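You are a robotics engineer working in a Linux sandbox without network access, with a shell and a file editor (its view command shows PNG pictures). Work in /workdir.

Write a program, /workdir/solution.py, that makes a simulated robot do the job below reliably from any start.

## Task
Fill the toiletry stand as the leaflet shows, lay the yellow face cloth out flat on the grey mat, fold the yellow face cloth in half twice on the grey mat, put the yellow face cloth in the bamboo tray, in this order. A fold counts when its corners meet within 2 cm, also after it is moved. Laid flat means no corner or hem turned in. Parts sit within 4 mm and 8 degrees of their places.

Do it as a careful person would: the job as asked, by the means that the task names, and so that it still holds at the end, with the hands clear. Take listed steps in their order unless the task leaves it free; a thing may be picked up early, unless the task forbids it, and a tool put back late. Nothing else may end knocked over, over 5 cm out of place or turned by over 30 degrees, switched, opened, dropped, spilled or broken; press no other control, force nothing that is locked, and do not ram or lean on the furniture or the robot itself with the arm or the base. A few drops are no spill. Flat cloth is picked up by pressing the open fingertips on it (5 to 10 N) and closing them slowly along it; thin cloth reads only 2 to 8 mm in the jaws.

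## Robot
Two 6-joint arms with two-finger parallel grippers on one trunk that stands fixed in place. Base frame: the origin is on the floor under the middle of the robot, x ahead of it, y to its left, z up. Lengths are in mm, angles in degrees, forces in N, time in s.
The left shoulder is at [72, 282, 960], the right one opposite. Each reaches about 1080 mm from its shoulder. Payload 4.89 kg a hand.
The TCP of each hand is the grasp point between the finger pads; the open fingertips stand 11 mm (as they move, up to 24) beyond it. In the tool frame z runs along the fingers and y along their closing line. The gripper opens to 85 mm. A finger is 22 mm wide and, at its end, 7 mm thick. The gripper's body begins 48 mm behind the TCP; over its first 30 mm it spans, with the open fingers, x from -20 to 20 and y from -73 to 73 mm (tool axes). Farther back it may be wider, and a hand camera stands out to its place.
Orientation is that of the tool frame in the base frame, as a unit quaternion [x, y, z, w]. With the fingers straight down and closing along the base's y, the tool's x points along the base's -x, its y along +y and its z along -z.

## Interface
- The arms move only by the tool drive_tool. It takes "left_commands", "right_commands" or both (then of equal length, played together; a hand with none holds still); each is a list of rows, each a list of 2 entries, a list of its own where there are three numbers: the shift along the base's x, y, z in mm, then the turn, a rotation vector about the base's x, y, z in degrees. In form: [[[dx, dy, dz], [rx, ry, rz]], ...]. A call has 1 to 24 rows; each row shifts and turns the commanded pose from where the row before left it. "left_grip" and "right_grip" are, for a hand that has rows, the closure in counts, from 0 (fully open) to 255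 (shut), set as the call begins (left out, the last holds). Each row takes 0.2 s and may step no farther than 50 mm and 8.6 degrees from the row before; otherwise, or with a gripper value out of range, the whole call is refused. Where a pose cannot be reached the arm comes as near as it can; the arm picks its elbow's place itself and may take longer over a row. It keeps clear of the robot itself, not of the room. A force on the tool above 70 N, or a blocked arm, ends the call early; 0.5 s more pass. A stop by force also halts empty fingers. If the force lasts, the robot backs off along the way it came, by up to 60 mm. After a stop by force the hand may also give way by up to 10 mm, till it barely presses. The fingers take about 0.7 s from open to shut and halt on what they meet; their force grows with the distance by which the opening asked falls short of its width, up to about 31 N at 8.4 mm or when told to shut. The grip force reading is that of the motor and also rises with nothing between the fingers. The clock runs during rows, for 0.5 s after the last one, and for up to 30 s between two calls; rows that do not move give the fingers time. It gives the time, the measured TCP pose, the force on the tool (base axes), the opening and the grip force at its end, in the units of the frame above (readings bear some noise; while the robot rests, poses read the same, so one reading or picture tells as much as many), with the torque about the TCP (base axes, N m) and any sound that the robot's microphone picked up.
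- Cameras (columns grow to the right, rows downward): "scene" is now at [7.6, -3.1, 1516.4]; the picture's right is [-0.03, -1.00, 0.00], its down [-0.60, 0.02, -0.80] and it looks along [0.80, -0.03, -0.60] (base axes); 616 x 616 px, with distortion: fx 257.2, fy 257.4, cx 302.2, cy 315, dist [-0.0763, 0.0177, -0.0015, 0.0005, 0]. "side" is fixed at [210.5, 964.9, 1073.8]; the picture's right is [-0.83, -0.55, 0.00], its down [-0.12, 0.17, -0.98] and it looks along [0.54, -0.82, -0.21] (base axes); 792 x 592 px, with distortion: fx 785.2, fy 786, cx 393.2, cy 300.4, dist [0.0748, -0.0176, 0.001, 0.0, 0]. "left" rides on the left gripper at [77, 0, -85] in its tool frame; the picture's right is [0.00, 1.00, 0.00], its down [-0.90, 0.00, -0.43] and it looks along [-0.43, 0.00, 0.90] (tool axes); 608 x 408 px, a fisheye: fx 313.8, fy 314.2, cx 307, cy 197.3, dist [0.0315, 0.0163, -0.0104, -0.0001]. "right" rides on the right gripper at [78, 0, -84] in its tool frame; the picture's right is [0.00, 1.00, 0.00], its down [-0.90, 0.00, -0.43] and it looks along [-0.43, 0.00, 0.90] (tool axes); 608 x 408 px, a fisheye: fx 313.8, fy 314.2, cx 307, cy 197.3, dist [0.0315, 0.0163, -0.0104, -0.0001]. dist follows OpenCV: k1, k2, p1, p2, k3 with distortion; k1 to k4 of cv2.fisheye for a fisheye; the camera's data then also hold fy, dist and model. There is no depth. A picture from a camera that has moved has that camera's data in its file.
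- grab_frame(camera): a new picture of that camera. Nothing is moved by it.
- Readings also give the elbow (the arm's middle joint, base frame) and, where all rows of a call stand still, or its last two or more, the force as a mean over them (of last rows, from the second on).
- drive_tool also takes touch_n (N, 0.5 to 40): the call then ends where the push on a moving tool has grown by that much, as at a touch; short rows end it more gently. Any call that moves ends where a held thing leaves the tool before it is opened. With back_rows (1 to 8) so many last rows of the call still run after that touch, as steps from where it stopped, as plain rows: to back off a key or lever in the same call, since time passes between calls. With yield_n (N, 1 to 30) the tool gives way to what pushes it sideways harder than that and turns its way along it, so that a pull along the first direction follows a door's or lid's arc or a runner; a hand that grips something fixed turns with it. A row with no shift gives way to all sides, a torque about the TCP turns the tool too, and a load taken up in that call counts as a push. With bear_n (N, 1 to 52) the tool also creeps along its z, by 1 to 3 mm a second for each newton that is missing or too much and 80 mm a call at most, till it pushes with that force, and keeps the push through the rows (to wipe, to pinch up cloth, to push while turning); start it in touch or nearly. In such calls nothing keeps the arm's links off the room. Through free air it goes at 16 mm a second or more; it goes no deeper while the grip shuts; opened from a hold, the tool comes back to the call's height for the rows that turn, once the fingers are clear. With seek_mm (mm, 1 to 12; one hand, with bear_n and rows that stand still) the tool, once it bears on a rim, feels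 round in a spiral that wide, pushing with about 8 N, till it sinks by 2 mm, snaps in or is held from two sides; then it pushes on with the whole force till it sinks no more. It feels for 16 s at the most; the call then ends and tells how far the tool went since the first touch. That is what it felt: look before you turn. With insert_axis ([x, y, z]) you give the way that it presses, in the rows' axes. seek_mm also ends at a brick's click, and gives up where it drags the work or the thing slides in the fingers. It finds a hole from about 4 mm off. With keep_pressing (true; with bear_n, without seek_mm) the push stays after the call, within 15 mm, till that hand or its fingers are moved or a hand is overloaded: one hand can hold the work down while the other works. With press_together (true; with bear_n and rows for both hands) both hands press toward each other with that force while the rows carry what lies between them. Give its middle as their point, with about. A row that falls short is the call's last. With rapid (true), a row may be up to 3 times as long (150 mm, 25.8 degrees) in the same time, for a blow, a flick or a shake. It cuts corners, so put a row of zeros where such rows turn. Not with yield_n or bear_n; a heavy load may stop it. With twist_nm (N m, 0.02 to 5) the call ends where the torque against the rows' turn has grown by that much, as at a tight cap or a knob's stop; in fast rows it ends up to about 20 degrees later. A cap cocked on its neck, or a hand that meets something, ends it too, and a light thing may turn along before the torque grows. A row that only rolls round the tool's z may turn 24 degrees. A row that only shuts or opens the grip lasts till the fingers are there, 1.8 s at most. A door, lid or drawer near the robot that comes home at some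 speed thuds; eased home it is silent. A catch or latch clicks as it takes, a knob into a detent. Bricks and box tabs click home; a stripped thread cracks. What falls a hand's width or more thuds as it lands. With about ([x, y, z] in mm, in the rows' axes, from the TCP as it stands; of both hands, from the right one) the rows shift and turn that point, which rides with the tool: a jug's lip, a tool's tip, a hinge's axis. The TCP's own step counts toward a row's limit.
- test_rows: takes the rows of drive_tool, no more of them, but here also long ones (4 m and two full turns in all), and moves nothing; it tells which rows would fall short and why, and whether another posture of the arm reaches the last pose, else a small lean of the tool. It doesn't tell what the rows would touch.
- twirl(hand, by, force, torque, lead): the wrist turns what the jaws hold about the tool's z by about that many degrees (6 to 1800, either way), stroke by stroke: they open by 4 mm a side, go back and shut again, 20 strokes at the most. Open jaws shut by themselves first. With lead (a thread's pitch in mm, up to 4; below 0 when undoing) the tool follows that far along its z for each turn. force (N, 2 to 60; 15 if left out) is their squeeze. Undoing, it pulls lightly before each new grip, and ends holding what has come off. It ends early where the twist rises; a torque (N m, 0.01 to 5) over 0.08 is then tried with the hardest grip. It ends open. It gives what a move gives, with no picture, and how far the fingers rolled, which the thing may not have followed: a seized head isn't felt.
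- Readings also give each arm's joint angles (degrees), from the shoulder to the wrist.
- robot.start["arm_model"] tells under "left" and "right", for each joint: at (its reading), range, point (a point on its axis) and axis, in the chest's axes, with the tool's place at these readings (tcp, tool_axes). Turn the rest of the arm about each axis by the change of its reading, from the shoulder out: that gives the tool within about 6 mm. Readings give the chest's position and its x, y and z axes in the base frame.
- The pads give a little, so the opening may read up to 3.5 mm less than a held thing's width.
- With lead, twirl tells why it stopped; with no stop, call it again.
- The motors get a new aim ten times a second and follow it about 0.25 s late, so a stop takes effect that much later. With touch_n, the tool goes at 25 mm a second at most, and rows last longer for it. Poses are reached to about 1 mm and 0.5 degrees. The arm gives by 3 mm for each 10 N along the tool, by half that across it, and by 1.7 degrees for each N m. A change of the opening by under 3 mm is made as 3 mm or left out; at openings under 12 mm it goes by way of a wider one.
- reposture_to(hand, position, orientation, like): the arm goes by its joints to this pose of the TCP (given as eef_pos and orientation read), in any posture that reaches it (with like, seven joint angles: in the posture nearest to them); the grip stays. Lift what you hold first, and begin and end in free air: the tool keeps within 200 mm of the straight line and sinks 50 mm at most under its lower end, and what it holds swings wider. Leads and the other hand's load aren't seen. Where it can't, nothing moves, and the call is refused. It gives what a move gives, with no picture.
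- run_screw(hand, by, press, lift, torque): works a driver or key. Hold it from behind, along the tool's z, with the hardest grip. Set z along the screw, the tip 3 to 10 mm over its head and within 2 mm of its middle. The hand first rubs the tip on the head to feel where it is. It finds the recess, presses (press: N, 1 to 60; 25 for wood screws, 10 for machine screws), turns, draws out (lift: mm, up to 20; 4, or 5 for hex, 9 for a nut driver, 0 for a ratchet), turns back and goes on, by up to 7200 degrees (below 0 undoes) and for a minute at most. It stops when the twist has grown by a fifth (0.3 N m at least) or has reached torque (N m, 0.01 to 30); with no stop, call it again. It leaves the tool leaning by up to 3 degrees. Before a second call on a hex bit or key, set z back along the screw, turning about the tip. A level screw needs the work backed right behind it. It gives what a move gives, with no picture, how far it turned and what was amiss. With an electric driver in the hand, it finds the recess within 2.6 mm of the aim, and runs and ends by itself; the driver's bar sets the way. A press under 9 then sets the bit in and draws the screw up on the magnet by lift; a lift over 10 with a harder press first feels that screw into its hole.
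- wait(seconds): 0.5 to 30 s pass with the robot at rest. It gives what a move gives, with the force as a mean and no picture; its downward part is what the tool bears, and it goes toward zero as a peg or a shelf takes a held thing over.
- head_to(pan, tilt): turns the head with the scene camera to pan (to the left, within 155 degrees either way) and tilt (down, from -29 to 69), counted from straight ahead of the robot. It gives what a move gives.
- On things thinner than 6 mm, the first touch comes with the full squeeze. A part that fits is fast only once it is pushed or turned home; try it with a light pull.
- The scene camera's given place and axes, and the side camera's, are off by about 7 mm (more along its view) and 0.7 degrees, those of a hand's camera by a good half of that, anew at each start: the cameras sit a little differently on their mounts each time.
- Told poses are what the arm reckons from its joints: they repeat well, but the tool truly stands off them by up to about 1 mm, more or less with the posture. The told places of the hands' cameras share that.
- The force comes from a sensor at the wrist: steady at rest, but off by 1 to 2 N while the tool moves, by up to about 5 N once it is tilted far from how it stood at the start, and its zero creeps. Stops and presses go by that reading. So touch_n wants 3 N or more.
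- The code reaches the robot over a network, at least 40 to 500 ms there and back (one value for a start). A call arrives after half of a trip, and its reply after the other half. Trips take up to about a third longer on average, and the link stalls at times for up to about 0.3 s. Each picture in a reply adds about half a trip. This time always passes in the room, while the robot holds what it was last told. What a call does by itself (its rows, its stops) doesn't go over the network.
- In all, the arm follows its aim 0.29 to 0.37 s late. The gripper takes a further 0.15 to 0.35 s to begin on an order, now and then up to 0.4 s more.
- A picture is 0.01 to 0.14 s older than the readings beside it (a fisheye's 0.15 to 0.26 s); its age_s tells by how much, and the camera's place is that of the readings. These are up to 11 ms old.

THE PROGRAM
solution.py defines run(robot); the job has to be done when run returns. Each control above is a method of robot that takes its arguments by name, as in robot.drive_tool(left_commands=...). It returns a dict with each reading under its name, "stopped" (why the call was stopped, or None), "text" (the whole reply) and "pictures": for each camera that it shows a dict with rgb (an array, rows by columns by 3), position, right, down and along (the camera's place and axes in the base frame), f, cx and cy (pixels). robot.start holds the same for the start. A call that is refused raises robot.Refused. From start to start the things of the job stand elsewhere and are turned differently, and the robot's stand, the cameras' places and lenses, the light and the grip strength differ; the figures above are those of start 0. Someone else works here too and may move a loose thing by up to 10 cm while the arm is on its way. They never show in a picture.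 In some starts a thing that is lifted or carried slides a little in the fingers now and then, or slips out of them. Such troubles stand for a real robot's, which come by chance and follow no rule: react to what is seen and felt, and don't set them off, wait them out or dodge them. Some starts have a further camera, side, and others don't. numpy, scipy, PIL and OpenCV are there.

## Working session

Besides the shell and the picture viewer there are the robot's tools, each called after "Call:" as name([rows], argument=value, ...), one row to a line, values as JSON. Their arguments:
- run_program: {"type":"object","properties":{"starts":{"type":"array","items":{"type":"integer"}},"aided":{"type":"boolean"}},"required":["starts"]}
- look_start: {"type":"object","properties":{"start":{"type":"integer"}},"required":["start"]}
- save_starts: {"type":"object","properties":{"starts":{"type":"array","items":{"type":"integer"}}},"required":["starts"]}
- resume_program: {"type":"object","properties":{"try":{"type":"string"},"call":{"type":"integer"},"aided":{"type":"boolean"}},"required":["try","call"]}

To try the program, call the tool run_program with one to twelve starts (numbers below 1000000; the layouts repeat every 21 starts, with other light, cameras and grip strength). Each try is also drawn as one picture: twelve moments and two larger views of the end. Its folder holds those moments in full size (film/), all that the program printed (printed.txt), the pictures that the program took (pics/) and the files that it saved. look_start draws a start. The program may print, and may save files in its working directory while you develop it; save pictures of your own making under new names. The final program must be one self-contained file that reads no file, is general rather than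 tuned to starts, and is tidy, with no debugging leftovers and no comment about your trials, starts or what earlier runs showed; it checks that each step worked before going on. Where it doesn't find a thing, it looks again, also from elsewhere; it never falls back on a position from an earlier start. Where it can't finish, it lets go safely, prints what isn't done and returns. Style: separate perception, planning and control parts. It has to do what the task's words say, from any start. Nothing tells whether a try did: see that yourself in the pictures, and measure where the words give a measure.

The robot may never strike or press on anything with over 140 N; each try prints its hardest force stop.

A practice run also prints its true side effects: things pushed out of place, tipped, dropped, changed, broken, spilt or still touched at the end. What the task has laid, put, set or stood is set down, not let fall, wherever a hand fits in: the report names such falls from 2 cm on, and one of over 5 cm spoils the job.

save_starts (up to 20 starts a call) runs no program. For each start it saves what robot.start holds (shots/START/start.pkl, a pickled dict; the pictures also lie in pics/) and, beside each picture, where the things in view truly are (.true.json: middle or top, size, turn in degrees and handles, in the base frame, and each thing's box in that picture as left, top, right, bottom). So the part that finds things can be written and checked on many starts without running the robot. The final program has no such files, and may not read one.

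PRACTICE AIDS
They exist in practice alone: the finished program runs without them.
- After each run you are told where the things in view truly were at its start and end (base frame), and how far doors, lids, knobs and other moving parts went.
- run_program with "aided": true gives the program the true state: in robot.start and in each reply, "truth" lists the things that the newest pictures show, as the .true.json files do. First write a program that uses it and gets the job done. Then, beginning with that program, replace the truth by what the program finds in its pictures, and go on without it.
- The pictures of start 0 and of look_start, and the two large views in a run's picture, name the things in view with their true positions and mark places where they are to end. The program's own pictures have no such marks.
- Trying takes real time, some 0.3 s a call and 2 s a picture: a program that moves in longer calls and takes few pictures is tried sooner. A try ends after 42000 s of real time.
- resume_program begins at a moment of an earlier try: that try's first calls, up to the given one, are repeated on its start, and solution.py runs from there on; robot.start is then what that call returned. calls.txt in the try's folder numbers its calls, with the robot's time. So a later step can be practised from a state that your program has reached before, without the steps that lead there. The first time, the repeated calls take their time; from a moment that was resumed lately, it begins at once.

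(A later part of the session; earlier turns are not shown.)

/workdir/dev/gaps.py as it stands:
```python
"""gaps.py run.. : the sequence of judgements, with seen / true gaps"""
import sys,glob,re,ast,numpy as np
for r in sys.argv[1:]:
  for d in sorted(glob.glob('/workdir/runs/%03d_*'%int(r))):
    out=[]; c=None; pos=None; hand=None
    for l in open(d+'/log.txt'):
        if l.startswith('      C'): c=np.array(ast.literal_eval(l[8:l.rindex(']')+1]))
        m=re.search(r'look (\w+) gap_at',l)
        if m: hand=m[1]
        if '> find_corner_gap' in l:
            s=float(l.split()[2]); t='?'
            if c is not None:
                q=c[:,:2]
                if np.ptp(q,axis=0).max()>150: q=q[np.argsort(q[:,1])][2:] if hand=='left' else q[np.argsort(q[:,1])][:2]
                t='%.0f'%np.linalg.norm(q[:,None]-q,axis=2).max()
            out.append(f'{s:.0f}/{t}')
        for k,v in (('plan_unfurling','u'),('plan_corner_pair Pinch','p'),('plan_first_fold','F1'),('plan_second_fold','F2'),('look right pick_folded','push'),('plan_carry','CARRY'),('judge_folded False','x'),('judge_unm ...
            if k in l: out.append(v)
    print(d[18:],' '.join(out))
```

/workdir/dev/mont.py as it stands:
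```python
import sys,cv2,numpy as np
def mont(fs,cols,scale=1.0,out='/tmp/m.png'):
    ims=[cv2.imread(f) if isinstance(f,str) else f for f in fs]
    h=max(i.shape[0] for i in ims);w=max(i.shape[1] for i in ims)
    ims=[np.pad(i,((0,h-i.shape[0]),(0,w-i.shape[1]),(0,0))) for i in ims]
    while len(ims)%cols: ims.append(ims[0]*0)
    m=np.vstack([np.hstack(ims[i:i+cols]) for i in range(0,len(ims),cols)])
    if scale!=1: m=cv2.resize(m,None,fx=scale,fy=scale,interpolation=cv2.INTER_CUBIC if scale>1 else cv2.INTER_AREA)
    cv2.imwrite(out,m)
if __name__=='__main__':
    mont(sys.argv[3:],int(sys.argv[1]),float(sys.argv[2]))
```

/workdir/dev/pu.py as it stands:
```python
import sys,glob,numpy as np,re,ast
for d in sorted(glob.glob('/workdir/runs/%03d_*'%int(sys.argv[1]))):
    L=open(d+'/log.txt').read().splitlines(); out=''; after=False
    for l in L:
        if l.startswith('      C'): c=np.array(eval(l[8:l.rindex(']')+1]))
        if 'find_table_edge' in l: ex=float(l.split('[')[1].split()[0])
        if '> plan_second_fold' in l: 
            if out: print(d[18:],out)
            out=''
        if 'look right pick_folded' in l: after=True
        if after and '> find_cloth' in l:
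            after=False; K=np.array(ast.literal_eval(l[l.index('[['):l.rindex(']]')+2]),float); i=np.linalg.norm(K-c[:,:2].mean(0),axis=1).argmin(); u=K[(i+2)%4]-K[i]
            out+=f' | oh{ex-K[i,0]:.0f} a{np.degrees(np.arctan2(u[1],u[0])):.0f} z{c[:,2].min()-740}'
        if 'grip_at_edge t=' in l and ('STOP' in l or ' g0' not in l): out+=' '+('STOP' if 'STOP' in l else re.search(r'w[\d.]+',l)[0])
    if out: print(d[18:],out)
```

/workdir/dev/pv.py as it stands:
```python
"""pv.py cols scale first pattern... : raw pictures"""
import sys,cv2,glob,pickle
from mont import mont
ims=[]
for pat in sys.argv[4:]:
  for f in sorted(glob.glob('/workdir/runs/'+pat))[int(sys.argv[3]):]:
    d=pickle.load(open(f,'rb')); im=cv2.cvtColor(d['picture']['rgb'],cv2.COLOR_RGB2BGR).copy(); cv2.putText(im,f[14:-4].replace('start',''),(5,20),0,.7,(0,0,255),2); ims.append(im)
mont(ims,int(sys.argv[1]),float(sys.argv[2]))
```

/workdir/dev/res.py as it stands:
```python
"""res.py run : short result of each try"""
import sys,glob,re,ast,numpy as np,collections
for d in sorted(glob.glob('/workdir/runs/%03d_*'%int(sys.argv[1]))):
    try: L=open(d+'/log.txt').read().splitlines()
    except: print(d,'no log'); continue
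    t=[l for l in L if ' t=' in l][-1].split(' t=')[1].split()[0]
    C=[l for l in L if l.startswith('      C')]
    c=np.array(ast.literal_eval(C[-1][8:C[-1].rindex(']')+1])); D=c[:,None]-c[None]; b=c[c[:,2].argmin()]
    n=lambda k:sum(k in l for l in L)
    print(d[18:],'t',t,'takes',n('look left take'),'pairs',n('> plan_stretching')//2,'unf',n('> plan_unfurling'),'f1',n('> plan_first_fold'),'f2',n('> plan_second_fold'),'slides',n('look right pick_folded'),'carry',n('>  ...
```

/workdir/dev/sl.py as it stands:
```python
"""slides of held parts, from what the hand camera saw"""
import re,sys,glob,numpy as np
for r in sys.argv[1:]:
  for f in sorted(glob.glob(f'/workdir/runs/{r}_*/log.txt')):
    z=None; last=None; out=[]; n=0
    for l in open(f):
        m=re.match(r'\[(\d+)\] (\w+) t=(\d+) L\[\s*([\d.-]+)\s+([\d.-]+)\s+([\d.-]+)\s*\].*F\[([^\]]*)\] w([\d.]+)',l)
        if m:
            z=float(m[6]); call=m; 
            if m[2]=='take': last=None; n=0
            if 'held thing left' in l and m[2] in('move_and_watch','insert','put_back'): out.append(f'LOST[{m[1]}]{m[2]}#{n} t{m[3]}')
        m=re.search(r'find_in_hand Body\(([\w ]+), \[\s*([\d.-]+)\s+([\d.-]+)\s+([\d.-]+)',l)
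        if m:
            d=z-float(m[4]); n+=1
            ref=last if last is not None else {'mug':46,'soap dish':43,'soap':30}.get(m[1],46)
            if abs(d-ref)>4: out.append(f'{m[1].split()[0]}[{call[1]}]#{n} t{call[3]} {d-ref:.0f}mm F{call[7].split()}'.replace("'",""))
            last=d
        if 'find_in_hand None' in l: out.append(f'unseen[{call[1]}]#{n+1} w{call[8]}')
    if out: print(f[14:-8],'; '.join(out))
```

Call:
run_program(starts=[84,86,88,89,90,91,92,94,95,97,98,99], aided=true)

```text
start 84: the program ran to its end; ended at 642 s after 282 calls; force stops 0; side effects: none; picture: runs/071_start84/film.png
truly, at the start (base frame, mm): toiletry stand middle [830.0, 246.0, 751.0], turned -95.0 degrees; footed soap dish middle [699.0, 412.0, 756.0], turned -83.0 degrees; shampoo bottle middle [920.0, 478.0, 782.0], turned 65.0 degrees; shower gel bottle middle [846.0, 354.0, 782.0], turned -103.0 degrees; lotion bottle middle [626.0, 460.0, 782.0], turned -79.0 degrees; tooth mug middle [962.0, 366.0, 777.0], turned 64.0 degrees; round guest soap middle [826.0, 517.0, 750.0], turned 36.0 degrees; yellow face cloth middle [991.0, -355.0, 758.0], its own corners [[1059.0, -270.0, 743.0], [1026.0, -414.0, 743.0], [986.0, -457.0, 743.0], [886.0, -264.0, 748.0]], 35% lying open; grey mat top [785.0, 0.0, 743.0], turned -90.0 degrees; bamboo tray top [736.0, -317.0, 746.0], turned -89.0 degrees; bamboo tray middle [736.0, -317.0, 753.0], turned -89.0 degrees
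truly, at the end (base frame, mm): toiletry stand middle [830.0, 247.0, 751.0], turned -95.0 degrees; footed soap dish middle [715.0, 258.0, 762.0], turned -95.0 degrees; shampoo bottle middle [781.0, 252.0, 788.0], turned 49.0 degrees; shower gel bottle middle [835.0, 247.0, 788.0], turned -111.0 degrees; lotion bottle middle [888.0, 242.0, 788.0], turned -95.0 degrees; tooth mug middle [950.0, 236.0, 783.0], turned 55.0 degrees; round guest soap middle [715.0, 258.0, 782.0], turned 15.0 degrees; yellow face cloth middle [733.0, -322.0, 759.0], its own corners [[670.0, -396.0, 763.0], [667.0, -380.0, 766.0], [668.0, -393.0, 749.0], [671.0, -397.0, 754.0]], 26% lying open; grey mat top [785.0, 0.0, 743.0], turned -90.0 degrees; bamboo tray top [736.0, -317.0, 746.0], turned -89.0 degrees

start 86: the program ran to its end; ended at 1027 s after 424 calls; force stops 0; side effects: none; picture: runs/071_start86/film.png
truly, at the start (base frame, mm): toiletry stand middle [785.0, 250.0, 751.0], turned -90.0 degrees; footed soap dish middle [639.0, 353.0, 756.0], turned -101.0 degrees; shampoo bottle middle [831.0, 325.0, 782.0], turned -151.0 degrees; shower gel bottle middle [943.0, 424.0, 782.0], turned 72.0 degrees; lotion bottle middle [854.0, 404.0, 782.0], turned -142.0 degrees; tooth mug middle [939.0, 341.0, 777.0], turned 2.0 degrees; round guest soap middle [683.0, 554.0, 750.0], turned 155.0 degrees; yellow face cloth middle [991.0, -328.0, 760.0], its own corners [[1052.0, -236.0, 743.0], [1046.0, -376.0, 743.0], [1014.0, -432.0, 743.0], [871.0, -253.0, 748.0]], 36% lying open; grey mat top [785.0, 0.0, 743.0], turned -90.0 degrees; bamboo tray top [709.0, -328.0, 746.0], turned -90.0 degrees; bamboo tray middle [709.0, -328.0, 753.0], turned -90.0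 degrees
truly, at the end (base frame, mm): toiletry stand middle [785.0, 250.0, 751.0], turned -90.0 degrees; footed soap dish middle [670.0, 250.0, 762.0], turned -110.0 degrees; shampoo bottle middle [735.0, 250.0, 788.0], turned -98.0 degrees; shower gel bottle middle [790.0, 250.0, 788.0], turned 59.0 degrees; lotion bottle middle [845.0, 251.0, 788.0], turned 176.0 degrees; tooth mug middle [907.0, 251.0, 783.0], turned 41.0 degrees; round guest soap middle [671.0, 250.0, 782.0], turned 127.0 degrees; yellow face cloth middle [709.0, -328.0, 758.0], its own corners [[641.0, -397.0, 762.0], [637.0, -382.0, 768.0], [637.0, -393.0, 749.0], [645.0, -396.0, 756.0]], 26% lying open; grey mat top [785.0, 0.0, 743.0], turned -90.0 degrees; bamboo tray top [709.0, -328.0, 746.0], turned -90.0 degrees; bamboo tray middle [709.0, -328.0, 753.0], turned -90.0 degrees

start 88: the program ran to its end; ended at 645 s after 269 calls; force stops 0; side effects: none; picture: runs/071_start88/film.png
truly, at the start (base frame, mm): toiletry stand middle [808.0, 251.0, 751.0], turned -95.0 degrees; footed soap dish middle [869.0, 351.0, 756.0], turned 171.0 degrees; shampoo bottle middle [688.0, 528.0, 782.0], turned 43.0 degrees; shower gel bottle middle [725.0, 375.0, 782.0], turned -121.0 degrees; lotion bottle middle [899.0, 435.0, 782.0], turned -98.0 degrees; tooth mug middle [822.0, 510.0, 777.0], turned -132.0 degrees; round guest soap middle [655.0, 433.0, 750.0], turned -22.0 degrees; yellow face cloth middle [1021.0, -300.0, 757.0], its own corners [[1083.0, -207.0, 743.0], [1063.0, -355.0, 743.0], [1021.0, -406.0, 743.0], [907.0, -212.0, 748.0]], 37% lying open; grey mat top [785.0, 0.0, 743.0], turned -90.0 degrees; bamboo tray top [720.0, -321.0, 746.0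], turned -81.0 degrees; bamboo tray middle [720.0, -321.0, 753.0], turned -81.0 degrees
truly, at the end (base frame, mm): toiletry stand middle [809.0, 251.0, 751.0], turned -95.0 degrees; footed soap dish middle [694.0, 262.0, 762.0], turned 162.0 degrees; shampoo bottle middle [760.0, 255.0, 788.0], turned 21.0 degrees; shower gel bottle middle [814.0, 250.0, 788.0], turned -129.0 degrees; lotion bottle middle [868.0, 245.0, 788.0], turned -112.0 degrees; tooth mug middle [930.0, 239.0, 783.0], turned -152.0 degrees; round guest soap middle [695.0, 262.0, 782.0], turned -36.0 degrees; yellow face cloth middle [720.0, -323.0, 758.0], its own corners [[656.0, -390.0, 770.0], [659.0, -400.0, 761.0], [667.0, -404.0, 755.0], [663.0, -393.0, 749.0]], 28% lying open; grey mat top [785.0, 0.0, 743.0], turned -90.0 degrees; bamboo tray top [720.0, -321.0, 746.0], turned -81.0 degrees; bamboo tray middle [720.0, -321.0, 753.0], turned -81.0 degrees

start 89: the program ran to its end; ended at 664 s after 268 calls; force stops 0; side effects: none; picture: runs/071_start89/film.png
truly, at the start (base frame, mm): toiletry stand middle [798.0, 211.0, 751.0], turned -89.0 degrees; footed soap dish middle [641.0, 312.0, 756.0], turned -130.0 degrees; shampoo bottle middle [808.0, 334.0, 782.0], turned 121.0 degrees; shower gel bottle middle [888.0, 359.0, 782.0], turned -159.0 degrees; lotion bottle middle [759.0, 450.0, 782.0], turned -153.0 degrees; tooth mug middle [738.0, 301.0, 777.0], turned -23.0 degrees; round guest soap middle [690.0, 407.0, 750.0], turned -71.0 degrees; yellow face cloth middle [1001.0, -354.0, 757.0], its own corners [[1084.0, -278.0, 743.0], [1029.0, -417.0, 743.0], [979.0, -457.0, 743.0], [920.0, -239.0, 747.0]], 36% lying open; grey mat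 top [785.0, -50.0, 743.0], turned -90.0 degrees; bamboo tray top [724.0, -409.0, 746.0], turned -85.0 degrees; bamboo tray middle [724.0, -409.0, 753.0], turned -85.0 degrees
truly, at the end (base frame, mm): toiletry stand middle [798.0, 211.0, 751.0], turned -89.0 degrees; footed soap dish middle [683.0, 210.0, 762.0], turned -138.0 degrees; shampoo bottle middle [749.0, 210.0, 788.0], turned 110.0 degrees; shower gel bottle middle [803.0, 211.0, 788.0], turned -171.0 degrees; lotion bottle middle [857.0, 212.0, 788.0], turned -171.0 degrees; tooth mug middle [919.0, 212.0, 783.0], turned -12.0 degrees; round guest soap middle [685.0, 209.0, 782.0], turned -92.0 degrees; yellow face cloth middle [722.0, -416.0, 759.0], its own corners [[656.0, -476.0, 784.0], [654.0, -486.0, 773.0], [665.0, -489.0, 766.0], [684.0, -453.0, 748.0]], 26% lying open; grey mat top [785.0, -50.0, 743.0], turned -90.0 degrees; bamboo tray top [724.0, -409.0, 746.0], turned -85.0 degrees; bamboo tray middle [724.0, -409.0, 753.0], turned -85.0 degrees

start 90: the program ran to its end; ended at 842 s after 379 calls; force stops 0; side effects: none; picture: runs/071_start90/film.png
truly, at the start (base frame, mm): toiletry stand middle [782.0, 245.0, 751.0], turned -91.0 degrees; footed soap dish middle [877.0, 377.0, 756.0], turned 0.0 degrees; shampoo bottle middle [887.0, 547.0, 782.0], turned 13.0 degrees; shower gel bottle middle [980.0, 262.0, 782.0], turned 54.0 degrees; lotion bottle middle [711.0, 334.0, 782.0], turned -162.0 degrees; tooth mug middle [802.0, 368.0, 777.0], turned -6.0 degrees; round guest soap middle [814.0, 521.0, 750.0], turned -1.0 degrees; yellow face cloth middle [984.0, -329.0, 760.0], its own corners [[1045.0, -236.0, 743.0], [1036.0, -377.0, 743.0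], [1005.0, -432.0, 743.0], [865.0, -254.0, 748.0]], 36% lying open; grey mat top [785.0, 0.0, 743.0], turned -90.0 degrees; bamboo tray top [712.0, -332.0, 746.0], turned -93.0 degrees; bamboo tray middle [712.0, -332.0, 753.0], turned -93.0 degrees
truly, at the end (base frame, mm): toiletry stand middle [781.0, 245.0, 751.0], turned -91.0 degrees; footed soap dish middle [667.0, 245.0, 762.0], turned -12.0 degrees; shampoo bottle middle [733.0, 244.0, 788.0], turned -9.0 degrees; shower gel bottle middle [786.0, 244.0, 788.0], turned 50.0 degrees; lotion bottle middle [840.0, 243.0, 788.0], turned -168.0 degrees; tooth mug middle [903.0, 242.0, 783.0], turned -14.0 degrees; round guest soap middle [666.0, 245.0, 782.0], turned -26.0 degrees; yellow face cloth middle [710.0, -336.0, 758.0], its own corners [[637.0, -392.0, 773.0], [637.0, -391.0, 752.0], [642.0, -405.0, 758.0], [637.0, -399.0, 762.0]], 26% lying open; grey mat top [785.0, 0.0, 743.0], turned -90.0 degrees; bamboo tray top [712.0, -332.0, 746.0], turned -93.0 degrees; bamboo tray middle [712.0, -332.0, 753.0], turned -93.0 degrees

start 91: the program ran to its end; ended at 644 s after 269 calls; force stops 0; side effects: none; picture: runs/071_start91/film.png
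truly, at the start (base frame, mm): toiletry stand middle [804.0, 232.0, 751.0], turned -90.0 degrees; footed soap dish middle [676.0, 327.0, 756.0], turned -68.0 degrees; shampoo bottle middle [663.0, 450.0, 782.0], turned -62.0 degrees; shower gel bottle middle [953.0, 510.0, 782.0], turned 20.0 degrees; lotion bottle middle [804.0, 388.0, 782.0], turned 113.0 degrees; tooth mug middle [955.0, 427.0, 777.0], turned -175.0 degrees; round guest soap middle [981.0, 315.0, 750.0], turned 171.0 degrees; yellow face cloth middle [974.0, -349.0, 759.0], its own corners [[1036.0, -261.0, 743.0], [1017.0, -404.0, 743.0], [976.0, -454.0, 743.0], [857.0, -269.0, 748.0]], 35% lying open; grey mat top [785.0, 0.0, 743.0], turned -90.0 degrees; bamboo tray top [713.0, -356.0, 746.0], turned -87.0 degrees; bamboo tray middle [713.0, -356.0, 753.0], turned -87.0 degrees
truly, at the end (base frame, mm): toiletry stand middle [804.0, 232.0, 751.0], turned -90.0 degrees; footed soap dish middle [689.0, 233.0, 762.0], turned -46.0 degrees; shampoo bottle middle [756.0, 232.0, 788.0], turned -80.0 degrees; shower gel bottle middle [810.0, 232.0, 788.0], turned 1.0 degrees; lotion bottle middle [863.0, 231.0, 788.0], turned 102.0 degrees; tooth mug middle [926.0, 232.0, 783.0], turned -142.0 degrees; round guest soap middle [691.0, 233.0, 782.0], turned 131.0 degrees; yellow face cloth middle [709.0, -353.0, 758.0], its own corners [[648.0, -417.0, 771.0], [645.0, -429.0, 760.0], [648.0, -428.0, 754.0], [644.0, -416.0, 749.0]], 27% lying open; grey mat top [785.0, 0.0, 743.0], turned -90.0 degrees; bamboo tray top [713.0, -356.0, 746.0], turned -87.0 degrees; bamboo tray middle [713.0, -356.0, 753.0], turned -87.0 degrees

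start 92: the program ran to its end; ended at 1404 s after 588 calls; force stops 0; side effects: none; picture: runs/071_start92/film.png
truly, at the start (base frame, mm): toiletry stand middle [794.0, 245.0, 751.0], turned -86.0 degrees; footed soap dish middle [729.0, 392.0, 756.0], turned -69.0 degrees; shampoo bottle middle [836.0, 382.0, 782.0], turned -71.0 degrees; shower gel bottle middle [783.0, 554.0, 782.0], turned 116.0 degrees; lotion bottle middle [964.0, 499.0, 782.0], turned -131.0 degrees; tooth mug middle [931.0, 383.0, 777.0], turned 141.0 degrees; round guest soap middle [721.0, 489.0, 750.0], turned 74.0 degrees; yellow face cloth middle [1015.0, -328.0, 759.0], its own corners [[1077.0, -239.0, 743.0], [1065.0, -377.0, 743.0], [1033.0, -432.0, 743.0], [897.0, -248.0, 748.0]], 36% lying open; grey mat top [785.0, 0.0, 743.0], turned -90.0 degrees; bamboo tray top [715.0, -334.0, 746.0], turned -88.0 degrees; bamboo tray middle [715.0, -334.0, 753.0], turned -88.0 degrees
truly, at the end (base frame, mm): toiletry stand middle [794.0, 245.0, 751.0], turned -86.0 degrees; footed soap dish middle [680.0, 239.0, 762.0], turned -79.0 degrees; shampoo bottle middle [746.0, 243.0, 788.0], turned -83.0 degrees; shower gel bottle middle [799.0, 246.0, 788.0], turned 92.0 degrees; lotion bottle middle [853.0, 250.0, 788.0], turned -148.0 degrees; tooth mug middle [915.0, 253.0, 783.0], turned 133.0 degrees; round guest soap middle [680.0, 238.0, 782.0], turned 53.0 degrees; yellow face cloth middle [709.0, -336.0, 758.0], its own corners [[642.0, -409.0, 757.0], [643.0, -408.0, 764.0], [641.0, -393.0, 772.0], [638.0, -400.0, 749.0]], 27% lying open; grey mat top [785.0, 0.0, 743.0], turned -90.0 degrees; bamboo tray top [715.0, -334.0, 746.0], turned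 -88.0 degrees; bamboo tray middle [715.0, -334.0, 753.0], turned -88.0 degrees

start 94: the program ran to its end; ended at 1083 s after 462 calls; force stops 0; side effects: none; picture: runs/071_start94/film.png
truly, at the start (base frame, mm): toiletry stand middle [834.0, 301.0, 751.0], turned -88.0 degrees; footed soap dish middle [617.0, 399.0, 756.0], turned 17.0 degrees; shampoo bottle middle [825.0, 409.0, 782.0], turned 129.0 degrees; shower gel bottle middle [736.0, 623.0, 782.0], turned 5.0 degrees; lotion bottle middle [884.0, 529.0, 782.0], turned -26.0 degrees; tooth mug middle [942.0, 435.0, 777.0], turned -64.0 degrees; round guest soap middle [640.0, 488.0, 750.0], turned -126.0 degrees; yellow face cloth middle [1009.0, -288.0, 760.0], its own corners [[1074.0, -199.0, 743.0], [1060.0, -339.0, 743.0], [1027.0, -392.0, 743.0], [892.0, -208.0, 748.0]], 35% lying open; grey mat top [785.0, 50.0, 743.0], turned -90.0 degrees; bamboo tray top [715.0, -251.0, 746.0], turned -94.0 degrees; bamboo tray middle [715.0, -251.0, 753.0], turned -94.0 degrees
truly, at the end (base frame, mm): toiletry stand middle [834.0, 301.0, 751.0], turned -88.0 degrees; footed soap dish middle [719.0, 297.0, 762.0], turned 8.0 degrees; shampoo bottle middle [785.0, 301.0, 788.0], turned 121.0 degrees; shower gel bottle middle [840.0, 302.0, 788.0], turned -22.0 degrees; lotion bottle middle [894.0, 304.0, 788.0], turned -42.0 degrees; tooth mug middle [956.0, 306.0, 783.0], turned -72.0 degrees; round guest soap middle [720.0, 297.0, 782.0], turned -145.0 degrees; yellow face cloth middle [713.0, -255.0, 758.0], its own corners [[637.0, -319.0, 761.0], [639.0, -305.0, 766.0], [640.0, -315.0, 749.0], [645.0, -321.0, 756.0]], 27% lying open; grey mat top [785.0, 50.0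, 743.0], turned -90.0 degrees; bamboo tray top [715.0, -251.0, 746.0], turned -94.0 degrees

start 95: the program ran to its end; ended at 728 s after 286 calls; force stops 0; side effects: none; picture: runs/071_start95/film.png
truly, at the start (base frame, mm): toiletry stand middle [841.0, 236.0, 751.0], turned -91.0 degrees; footed soap dish middle [823.0, 554.0, 756.0], turned -127.0 degrees; shampoo bottle middle [978.0, 445.0, 782.0], turned 73.0 degrees; shower gel bottle middle [631.0, 358.0, 782.0], turned -128.0 degrees; lotion bottle middle [802.0, 311.0, 782.0], turned 77.0 degrees; tooth mug middle [793.0, 409.0, 777.0], turned -134.0 degrees; round guest soap middle [946.0, 362.0, 750.0], turned -151.0 degrees; yellow face cloth middle [983.0, -288.0, 760.0], its own corners [[1027.0, -190.0, 743.0], [1036.0, -332.0, 743.0], [1013.0, -389.0, 743.0], [862.0, -219.0, 747.0]], 34% lying open; grey mat top [785.0, 0.0, 743.0], turned -90.0 degrees; bamboo tray top [711.0, -346.0, 746.0], turned -99.0 degrees; bamboo tray middle [711.0, -346.0, 753.0], turned -99.0 degrees
truly, at the end (base frame, mm): toiletry stand middle [841.0, 236.0, 751.0], turned -91.0 degrees; footed soap dish middle [726.0, 236.0, 762.0], turned -150.0 degrees; shampoo bottle middle [792.0, 236.0, 788.0], turned 59.0 degrees; shower gel bottle middle [846.0, 236.0, 788.0], turned -136.0 degrees; lotion bottle middle [899.0, 235.0, 788.0], turned 126.0 degrees; tooth mug middle [962.0, 234.0, 783.0], turned -146.0 degrees; round guest soap middle [726.0, 238.0, 782.0], turned -155.0 degrees; yellow face cloth middle [709.0, -346.0, 758.0], its own corners [[632.0, -393.0, 769.0], [629.0, -405.0, 760.0], [630.0, -406.0, 753.0], [636.0, -400.0, 749.0]], 27% lying open; grey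 mat top [785.0, 0.0, 743.0], turned -90.0 degrees; bamboo tray top [711.0, -346.0, 746.0], turned -99.0 degrees; bamboo tray middle [711.0, -346.0, 753.0], turned -99.0 degrees

start 97: the program ran to its end; ended at 648 s after 279 calls; force stops 0; side effects: none; picture: runs/071_start97/film.png
truly, at the start (base frame, mm): toiletry stand middle [792.0, 290.0, 751.0], turned -90.0 degrees; footed soap dish middle [688.0, 591.0, 756.0], turned 78.0 degrees; shampoo bottle middle [865.0, 470.0, 782.0], turned 87.0 degrees; shower gel bottle middle [760.0, 409.0, 782.0], turned 111.0 degrees; lotion bottle middle [802.0, 493.0, 782.0], turned -149.0 degrees; tooth mug middle [835.0, 572.0, 777.0], turned -87.0 degrees; round guest soap middle [947.0, 445.0, 750.0], turned 18.0 degrees; yellow face cloth middle [988.0, -304.0, 759.0], its own corners [[1043.0, -212.0, 743.0], [1039.0, -354.0, 743.0], [1006.0, -409.0, 743.0], [867.0, -231.0, 748.0]], 36% lying open; grey mat top [785.0, 50.0, 743.0], turned -90.0 degrees; bamboo tray top [715.0, -256.0, 746.0], turned -88.0 degrees; bamboo tray middle [715.0, -256.0, 753.0], turned -88.0 degrees
truly, at the end (base frame, mm): toiletry stand middle [792.0, 290.0, 751.0], turned -90.0 degrees; footed soap dish middle [678.0, 289.0, 762.0], turned 51.0 degrees; shampoo bottle middle [743.0, 289.0, 788.0], turned 72.0 degrees; shower gel bottle middle [797.0, 289.0, 788.0], turned 102.0 degrees; lotion bottle middle [851.0, 290.0, 788.0], turned -164.0 degrees; tooth mug middle [914.0, 290.0, 783.0], turned -106.0 degrees; round guest soap middle [677.0, 288.0, 782.0], turned 3.0 degrees; yellow face cloth middle [717.0, -257.0, 759.0], its own corners [[651.0, -320.0, 774.0], [646.0, -325.0, 760.0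], [653.0, -332.0, 755.0], [651.0, -315.0, 749.0]], 27% lying open; grey mat top [785.0, 50.0, 743.0], turned -90.0 degrees; bamboo tray top [715.0, -256.0, 746.0], turned -88.0 degrees

start 98: the program ran to its end; ended at 637 s after 266 calls; force stops 0; side effects: none; picture: runs/071_start98/film.png
truly, at the start (base frame, mm): toiletry stand middle [777.0, 168.0, 751.0], turned -86.0 degrees; footed soap dish middle [842.0, 299.0, 756.0], turned 88.0 degrees; shampoo bottle middle [748.0, 343.0, 782.0], turned -15.0 degrees; shower gel bottle middle [808.0, 414.0, 782.0], turned -46.0 degrees; lotion bottle middle [739.0, 440.0, 782.0], turned 87.0 degrees; tooth mug middle [679.0, 335.0, 777.0], turned 31.0 degrees; round guest soap middle [912.0, 290.0, 750.0], turned 84.0 degrees; yellow face cloth middle [1024.0, -377.0, 760.0], its own corners [[1073.0, -284.0, 743.0], [1077.0, -424.0, 743.0], [1047.0, -480.0, 743.0], [904.0, -307.0, 748.0]], 35% lying open; grey mat top [785.0, -100.0, 743.0], turned -90.0 degrees; bamboo tray top [713.0, -459.0, 746.0], turned -83.0 degrees; bamboo tray middle [713.0, -459.0, 753.0], turned -83.0 degrees
truly, at the end (base frame, mm): toiletry stand middle [777.0, 168.0, 751.0], turned -86.0 degrees; footed soap dish middle [662.0, 161.0, 762.0], turned 74.0 degrees; shampoo bottle middle [728.0, 164.0, 788.0], turned -30.0 degrees; shower gel bottle middle [781.0, 168.0, 788.0], turned -65.0 degrees; lotion bottle middle [836.0, 171.0, 788.0], turned 67.0 degrees; tooth mug middle [897.0, 176.0, 783.0], turned 22.0 degrees; round guest soap middle [663.0, 160.0, 782.0], turned 70.0 degrees; yellow face cloth middle [708.0, -460.0, 760.0], its own corners [[650.0, -526.0, 769.0], [650.0, -541.0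, 758.0], [657.0, -540.0, 753.0], [653.0, -532.0, 749.0]], 26% lying open; grey mat top [785.0, -100.0, 743.0], turned -90.0 degrees; bamboo tray top [713.0, -459.0, 746.0], turned -83.0 degrees; bamboo tray middle [713.0, -459.0, 753.0], turned -83.0 degrees

start 99: the program ran to its end; ended at 583 s after 270 calls; force stops 0; side effects: none; picture: runs/071_start99/film.png
truly, at the start (base frame, mm): toiletry stand middle [873.0, 244.0, 751.0], turned -90.0 degrees; footed soap dish middle [758.0, 502.0, 756.0], turned 142.0 degrees; shampoo bottle middle [910.0, 487.0, 782.0], turned 56.0 degrees; shower gel bottle middle [682.0, 381.0, 782.0], turned -19.0 degrees; lotion bottle middle [677.0, 554.0, 782.0], turned -95.0 degrees; tooth mug middle [906.0, 370.0, 777.0], turned 147.0 degrees; round guest soap middle [779.0, 353.0, 750.0], turned -93.0 degrees; yellow face cloth middle [1048.0, -373.0, 759.0], its own corners [[1128.0, -300.0, 743.0], [1085.0, -432.0, 743.0], [1044.0, -479.0, 743.0], [950.0, -271.0, 748.0]], 36% lying open; grey mat top [835.0, 0.0, 743.0], turned -90.0 degrees; bamboo tray top [767.0, -359.0, 746.0], turned -81.0 degrees; bamboo tray middle [767.0, -359.0, 753.0], turned -81.0 degrees
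truly, at the end (base frame, mm): toiletry stand middle [873.0, 244.0, 751.0], turned -90.0 degrees; footed soap dish middle [757.0, 245.0, 762.0], turned 121.0 degrees; shampoo bottle middle [824.0, 245.0, 788.0], turned 39.0 degrees; shower gel bottle middle [878.0, 243.0, 788.0], turned -27.0 degrees; lotion bottle middle [931.0, 244.0, 788.0], turned -118.0 degrees; tooth mug middle [994.0, 243.0, 783.0], turned 140.0 degrees; round guest soap middle [758.0, 245.0, 782.0], turned -102.0 degrees; yellow face cloth middle [766.0, -363.0, 758.0], its own corners [[709.0, -431.0, 770.0], [710.0, -445.0, 759.0], [711.0, -442.0, 753.0], [709.0, -434.0, 749.0]], 27% lying open; grey mat top [835.0, 0.0, 743.0], turned -90.0 degrees; bamboo tray top [767.0, -359.0, 746.0], turned -81.0 degrees
```

```bash
cd /workdir/dev; python3 res.py 71 | cut -c1-150; python3 gaps.py 71; python3 stages.py 71 | tail -4; python3 sl.py 071 | grep -v "^[^;]*soap[^;]*$"; python3 pu.py 071; tail -62 ../runs/071_start89/log.txt | grep -v "plan_push\|plan_carry\|locate_tray\|find_tray" | cut -c1-150
```

```text
start84 t 642 takes 6 pairs 3 unf 1 f1 1 f2 1 slides 1 carry 1 xy 17 3d 21 [[3, -4, 5], [2, -3, 14], [-1, 13, 17]] ['Done: the stand is filled, and th
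start86 t 1027 takes 6 pairs 5 unf 4 f1 2 f2 2 slides 3 carry 1 xy 16 3d 22 [[8, -3, 7], [4, -4, 13], [0, 11, 19]] ['Done: the stand is filled, and th
start88 t 645 takes 6 pairs 2 unf 1 f1 1 f2 1 slides 1 carry 1 xy 18 3d 23 [[4, -11, 6], [-4, -7, 12], [-7, 3, 21]] ['Done: the stand is filled, and t
start89 t 664 takes 6 pairs 2 unf 1 f1 1 f2 1 slides 1 carry 1 xy 45 3d 51 [[-19, -36, 18], [-30, -33, 25], [-28, -23, 36]] ['Done: the stand is fille
start90 t 842 takes 6 pairs 5 unf 3 f1 2 f2 2 slides 1 carry 1 xy 15 3d 21 [[5, -14, 6], [0, -8, 10], [0, -1, 21]] ['Done: the stand is filled, and th
start91 t 644 takes 6 pairs 2 unf 1 f1 1 f2 1 slides 1 carry 1 xy 13 3d 22 [[4, -12, 5], [1, -13, 11], [4, -1, 22]] ['Done: the stand is filled, and t
start92 t 1404 takes 7 pairs 8 unf 7 f1 3 f2 3 slides 3 carry 3 xy 16 3d 24 [[4, -9, 8], [5, -8, 15], [3, 7, 23]] ['Done: the stand is filled, and the
start94 t 1083 takes 7 pairs 8 unf 5 f1 2 f2 2 slides 1 carry 1 xy 17 3d 20 [[5, -6, 7], [-3, -4, 12], [-1, 10, 17]] ['Done: the stand is filled, and 
start95 t 727 takes 7 pairs 2 unf 1 f1 1 f2 1 slides 1 carry 1 xy 13 3d 22 [[-6, -6, 4], [-7, -5, 11], [-4, 7, 20]] ['Done: the stand is filled, and t
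start97 t 648 takes 6 pairs 2 unf 1 f1 1 f2 1 slides 1 carry 1 xy 17 3d 25 [[2, -17, 6], [-5, -10, 11], [0, -5, 25]] ['Done: the stand is filled, and 
start98 t 637 takes 6 pairs 2 unf 1 f1 1 f2 1 slides 1 carry 1 xy 16 3d 22 [[4, -8, 4], [-3, -9, 9], [-3, 6, 20]] ['Done: the stand is filled, and the
start99 t 582 takes 6 pairs 2 unf 1 f1 1 f2 1 slides 1 carry 1 xy 14 3d 21 [[2, -8, 4], [1, -11, 10], [0, 3, 21]] ['Done: the stand is filled, and the
start84 u p p F1 11/9 6/4 F2 12/10 push CARRY 17/17
start86 u p p F1 4/4 3/2 F2 12/13 push push x u u u p F1 5/5 6/6 F2 12/12 push CARRY 10/16
start88 u p F1 14/13 11/9 F2 6/10 push CARRY 11/18
start89 u p F1 17/16 13/12 F2 5/12 push CARRY 12/45
start90 u p p F1 19/18 2/8 F2 28/26 x u u p F1 17/16 3/12 F2 7/11 push CARRY 16/15
start91 u p F1 11/12 5/7 F2 11/12 push CARRY 14/13
start92 u p F1 16/16 13/12 F2 12/12 push CARRY 21/20 u u u u p F1 5/2 3/3 F2 13/16 push CARRY 20/21 u u p p F1 8/9 2/8 F2 13/12 push CARRY 16/16
start94 u p F1 18/17 16/13 F2 18/15 x u u u u p p p F1 5/7 7/6 F2 10/11 push CARRY 15/17
start95 u p F1 18/15 5/9 F2 11/10 push CARRY 14/13
start97 u p p F1 16/17 4/13 F2 9/13 push CARRY 13/17
start98 u p F1 14/14 12/9 F2 11/13 push CARRY 15/16
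start99 u p F1 17/14 4/6 F2 13/12 push CARRY 15/14
half 17 mean [[-6.0, -9.7, 9.7], [3.5, -5.8, 7.5]] sd [[4.3, 4.5, 4.4], [3.4, 4.7, 2.7]]
fold2 19 mean [[3.0, -5.6, 5.8], [0.0, -5.4, 10.8], [6.0, 0.8, 20.3]] sd [[3.2, 5.6, 1.2], [3.7, 5.2, 1.6], [5.7, 4.7, 4.0]]
push 14 mean [[-1.1, -9.7, 11.5], [-4.5, -10.4, 17.9], [-3.5, -1.0, 31.6]] sd [[3.3, 4.9, 5.5], [5.0, 3.0, 4.3], [3.8, 5.4, 8.0]]
tray 13 mean [[3.3, -8.5, 5.7], [-0.4, -6.9, 11.7], [-1.1, 5.7, 20.6]] sd [[3.7, 4.1, 1.2], [3.7, 3.1, 1.6], [2.8, 5.4, 2.2]]
071_start95 mug[42]#1 t100 29mm F[0, 0, -1]; soap[143]#1 t332 -4mm F[0, 1, -1]
start84  | oh41 a5 z-12 w10.5
start86  | oh12 a20 z3 | oh12 a12 z3
start86  | oh36 a3 z0 w10.7
start88  | oh38 a11 z-14 w10.1
start89  | oh42 a8 z-25 w10.4
start90  | oh43 a6 z-12 w10.0
start91  | oh44 a7 z-18 w11.2
start92  | oh40 a13 z-13 w10.1
start92  | oh35 a8 z-2 w9.7
start92  | oh39 a11 z-7 w10.4
start94  | oh43 a4 z-13 w10.8
start95  | oh36 a12 z-7 w10.0
start97  | oh45 a8 z-18 w11.5
start98  | oh45 a6 z-21 w12.5
start99  | oh44 a5 z-21 w11.6
      C [[667, -145, 784], [662, -189, 780], [665, -200, 754], [659, -190, 746]] 0.26 794
[241] release t=584 L[ 699.6 -188.2  904.2] y1 l[12 18] F[ 0  1 -1] w29.6 g0
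      C [[664, -193, 769], [660, -197, 756], [665, -200, 752], [659, -190, 746]] 0.27 779
[242] locate_cloth t=587 L[ 674.5  -39.2 1118.1] y-0 l[6 0] F[-1  0 -1] w85.1 g0 R[ 584.8 -479.1 1041.7] y-0 l[0 0] F[0 0 1] w85.1 g0
[243] look left locate_cloth
   > find_cloth Cloth([143.7 144.6] b4.0 w2.7 whole=True [[796, -50], [651, -52], [659, -198], [802, -193]])
   > judge_folded True
   > plan_close_look Pose([ 700.5 -152.6  818.3] y48 l[-7. -7.])
[244] gap_at t=592 L[ 584.1  380.8 1041.6] y0 l[0 0] F[-1 -1 -1] w85.1 g0 R[ 700.  -153.2  818.5] y47 l[-7 -7] F[1 1 0] w85.1 g0
[245] look right gap_at
   > find_cloth Cloth([118.5 115.3] b3.2 w29.2 whole=False [[797, -50], [678, -89], [661, -199], [768, -166]])
   > find_top_edge ([ 693.6 -190.9], [1. 0.])
   > find_top_edge ([ 662.  -163.1], [-0.  1.])
   > find_corner_gap 5.41
   > plan_edge_grip None
[246] push t=597 R[ 820.4 -119.4  802.3] y3 l[22  1] F[0 0 0] w85.1 g0
[247] push t=600 R[ 819.1 -119.3  760.1] y3 l[22  1] F[-1  0  0] w85.1 g0 touch_n=4
[248] push t=606 R[ 693.6 -129.4  759.5] y-46 l[ 15 -16] F[ 0  0 -1] w85.1 g0
      C [[542, -98, 759], [539, -102, 743], [542, -110, 739], [555, -98, 718]] 0.26 782
[249] push t=608 R[ 702.2 -137.9  822.2] y-46 l[ 15 -16] F[-1  0 -1] w85.1 g0
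      C [[541, -97, 760], [538, -99, 742], [541, -106, 737], [556, -95, 715]] 0.27 782
[252] pick_folded t=616 L[ 583.8  380.7 1042.2] y0 l[0 0] F[-1 -1  0] w85.1 g0 R[644.8 -78.9 975.6] y0 l[0 0] F[0 0 1] w85.1 g0
[253] look right pick_folded
   > find_cloth Cloth([140.7 144.6] b4.1 w5.9 whole=True [[738, -74], [626, 16], [537, -101], [646, -183]])
   > judge_folded True
   > plan_edge_grip Pose([556.5 -93.  759.9] y-83 l[59.  8.])
[254] grip_at_edge t=622 R[ 487.  -101.9  760.6] y-83 l[59  8] F[-1 -1  0] w78.4 g0
[255] grip_at_edge t=626 R[556.2 -92.5 760.4] y-83 l[59  8] F[-2 -1  0] w78.4 g0 touch_n=6
[256] grip_at_edge t=628 R[556.4 -92.4 761.9] y-83 l[59  8] F[-2 -1  3] w10.4 g42
      C [[544, -92, 772], [538, -96, 768], [559, -104, 758], [579, -92, 739]] 0.27 779
[257] lead t=633 R[649.1 -81.3 977.8] y-82 l[60  8] F[-1 -2 -1] w10.4 g43
      C [[637, -81, 988], [631, -85, 984], [652, -93, 974], [674, -81, 956]] 0.17 988
[258] lead t=638 R[ 747.8 -371.4  926.6] y-40 l[39 46] F[ 0 -1  1] w10.0 g43
      C [[737, -380, 937], [736, -386, 933], [756, -378, 923], [767, -356, 904]] 0.17 937
[259] lead t=643 R[ 673.8 -458.2  787.5] y-40 l[26 31] F[ 0 -1  1] w10.0 g43
      C [[666, -463, 801], [664, -470, 800], [681, -467, 784], [688, -450, 754]] 0.25 801
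[260] take_to_tray t=645 R[ 673.7 -458.3  787.4] y-40 l[26 31] F[ 0 -1  1] w35.9 g0
      C [[671, -461, 806], [665, -473, 799], [675, -475, 778], [685, -452, 749]] 0.26 806
[261] take_to_tray t=648 R[ 652.1 -483.1  905.1] y-40 l[26 31] F[ 1 -1  1] w35.9 g0
      C [[656, -476, 784], [654, -486, 773], [665, -489, 766], [684, -453, 748]] 0.26 784
[264] take_to_tray t=655 L[ 584.7  380.6 1042.1] y0 l[0 0] F[ 0 -1  0] w85.1 g0 R[ 674.6 -409.6  950.7] y0 l[0 0] F[0 0 1] w85.1 g0
[265] look right take_to_tray
   > find_cloth Cloth([143.  147.6] b7.1 w5.9 whole=True [[800, -339], [652, -341], [660, -494], [798, -481]])
   > judge_folded True
   > plan_close_look Pose([ 700.3 -447.6  818.3] y49 l[-7. -8.])
[266] gap_at t=660 L[ 584.7  380.5 1042.1] y0 l[0 0] F[-1 -1  0] w85.1 g0 R[ 699.4 -447.8  817.6] y49 l[-6 -7] F[0 1 1] w85.1 g0
[267] look right gap_at
   > find_cloth Cloth([102.5 153.5] b24.2 w29.9 whole=False [[802, -336], [718, -316], [656, -488], [770, -456]])
   > find_top_edge ([ 693.5 -473.1], [ 1. -0.])
   > find_top_edge ([ 654.1 -459.8], [0. 1.])
   > find_corner_gap 11.79
Done: the stand is filled, and the folded cloth lies in the tray.
[268] withdraw t=664 L[ 499.3  480.  1099.5] y0 l[0 0] F[ 0 -1  0] w85.1 g0 R[ 500.4 -479.7 1099.6] y0 l[0 0] F[0 0 0] w85.1 g0
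END
```

```bash
cd /workdir/dev; python3 pv.py 3 1.0 0 '071_start89/v*pick_folded*' '071_start89/v*take_to_tray*' '071_start89/v26*gap_at*' '071_start91/v*pick_folded*' '071_start91/v*take_to_tray*' '071_start91/v26*gap_at*'
```

```text
(no output)
```

View /tmp/m.png

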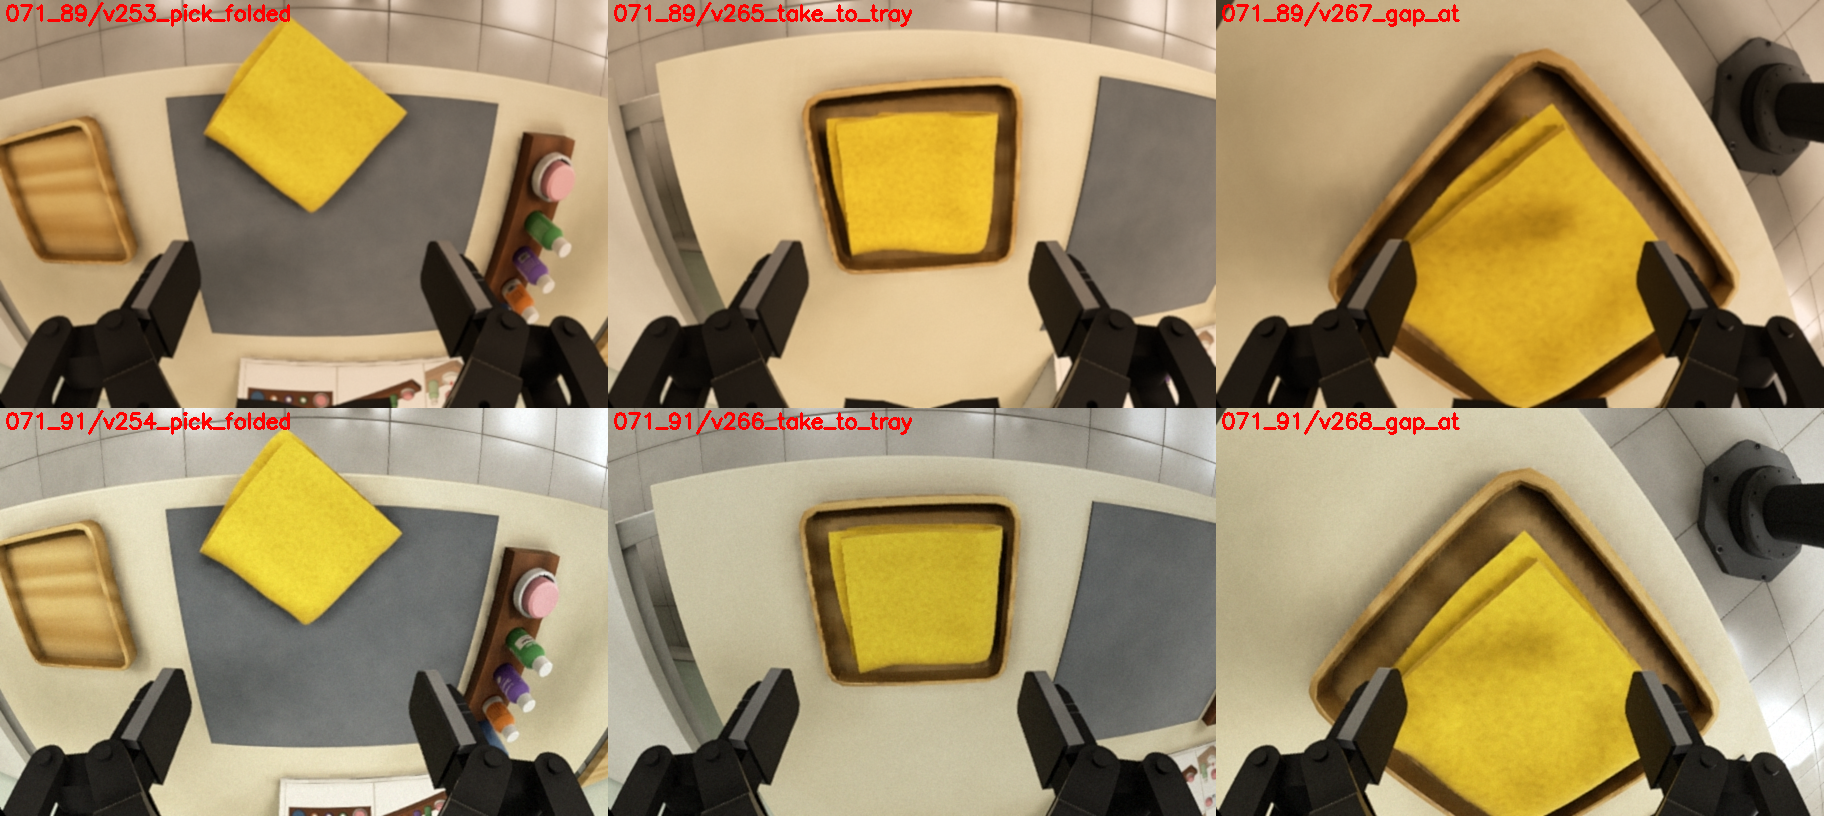

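```bash
cd /workdir/dev; python3 stages.py 52 70 71 > /tmp/st.txt; python3 - <<'E'
import re,ast,numpy as np
R=[];cur={}
for l in open('/tmp/st.txt'):
    if not l.startswith('  '): cur={}; continue
    k=l.split()[0]
    if k=='flat': cur={'flat':ast.literal_eval(l[l.rindex('z')+1:].strip())}
    elif '[[' in l:
        cur[k]=ast.literal_eval(l[l.index('[['):l.rindex(']]')+2])
        if k=='tray' and all(x in cur for x in('flat','half','fold2')):
            h,f,t=cur['half'],cur['fold2'],cur['tray']; R.append([max(cur['flat']),h[0][2],h[1][2],h[0][0],h[0][1],f[1][2],f[2][2],t[1][2],t[2][2],t[2][0]-t[1][0],t[2][1]-t[1][1]])
R=np.array(R); R=R[R[:,8]<30]; R=R[np.argsort(R[:,1])]
print('flatz zL zR xL yL | L3z L4z | L3z L4z dx dy'); print('\n'.join(' ; '.join(' '.join('%3d'%x for x in r) for r in R[i:i+3]) for i in range(0,len(R),3)))
print(np.corrcoef(R.T)[[1,6,8]].round(2))
E
```

```text
flatz zL zR xL yL | L3z L4z | L3z L4z dx dy
 19   0   5  -6  -7  12  17  14  17  -3  16 ;  11   1  11   6  -8  16  19  15  18  -5  12 ;  14   2   3  -8   8  14  15  14  15  13 -14
  6   2   6  -4 -10  10  19   8  19  -1  11 ;  11   2   6 -12 -13  19  20  22  23   2  18 ;   8   2  13  -4  -6  14  18  12  17   1  14
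 10   3   5   7  -9  13  20  12  19 -13  16 ;  13   3   6 -13 -13  10  17   8  17   9   0 ;  18   4   7 -13 -13   8  23  10  20   8   1
  4   5  12  -2 -13  12  23  12  23   0   9 ;   0   5  17  -4 -14  13  28  12  22  -3  10 ;   1   6  16 -10  -9  13  27  14  28   0  19
  8   6   6  30  -6  11  21  13  10 -38  17 ;   8   6   5  -6 -14  12  21  12  21  -1   9 ;  13   6  10 -14  -8   9  17  10  18   4  15
  5   6  15   0  -6  12  24  13  21  -2  16 ;  11   6   9  -1  -2  11  20  12  23  -8  19 ;   1   7  10 -15 -11  10  27   9  20   4  10
  7   7   8  -1  -5  12  17  13  19  -5  15 ;   7   8  12  -4 -13  11  16   9  20 -14  16 ;   3   8  14  -5  -8  11  27  13  24  -1  15
  6   9  17  -3  -7  11  22  11  18  -3  16 ;   4   9   6  -5 -15  11  24  12  19  -3  10 ;   4   9  13 -10 -13  10  22  10  21  -1   7
  5   9  15  -5 -10  15  20  14  19   5   3 ;   2   9   9 -16 -16  10  19  10  25   6  14 ;   0  10   7  -8 -15  11  26  11  25   5   5
  5  10   6  -5 -11  11  18  10  17  -3   8 ;   9  10   6  -5  -8  10  24   9  20  -1  14 ;   2  10  11 -17 -12  10  25  11  20   8  13
  2  11   5  -5 -12  10  20  12  21  -2  11 ;   1  12  17  -1  -8  10  24  10  23  -4  18 ;   1  12   6  -9 -11  11  23   9  20   2  14
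  3  12   8  -5 -18  11  24   9  23   4   0 ;   0  12  18  -1 -12  12  24  11  23  -5  16 ;   3  12   6 -10 -15  10  18   9  23   1  14
  1  12   7 -13 -13  11  20  10  21   9   6 ;   0  13   9 -11  -9  11  22  11  21   3  16 ;   2  13   8  -1  -9  15  21  15  23  -2  15
  5  13   8  -8  -9  11  23  11  22   4  12 ;   7  13  10   4 -10  11  24  12  22  -8  13 ;   2  13   8 -12 -12  11  20  11  19   2  14
  2  13   8 -19 -15   9  23  10  22  10  11 ;   1  13   6 -14 -17  11  23  12  24  11   4 ;   2  13   8  -6  -9  11  21  10  20   4  12
  5  14  11   8 -13   7  27  11  25 -13  18 ;   3  14   8 -12 -14   9  28  11  22   8   1 ;   4  14   2  -4 -14   9  23  11  20   1  12
  1  15   7  -8 -11  11  22  10  21   2  14 ;   0  15  11  -7 -12  10  23   8  21   3  11 ;   0  15   6  -7 -16   8  23   8  22   6   3
  2  15  15   3  -6  12  20  12  19  -3  18 ;   2  15   6   0  -9  11  26  11  23  -4  19 ;   0  16   7 -14 -13   9  20  10  24   7  17
  3  16   6 -11 -14  10  19  10  23   7   7 ;   1  16   5  -6 -14  11  24  11  25   4   6 ;   1  17   9   3 -12  10  20  11  28  -2  12
  2  17   7  -2  -9  11  21  11  22   0  15 ;   1  17  16   5  -9  13  24  12  22  -4  18 ;   4  17   8  -1 -14  10  21   9  19  -2  13
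  0  18  12   6  -8  11  19  12  18  -6  14
[[-0.72  1.   -0.    0.01 -0.33 -0.42  0.27 -0.37  0.39  0.12  0.12]
 [-0.47  0.27  0.3  -0.01 -0.33 -0.21  1.   -0.06  0.47  0.02  0.09]
 [-0.49  0.39  0.17 -0.3  -0.44 -0.12  0.47 -0.01  1.    0.31  0.14]]
```

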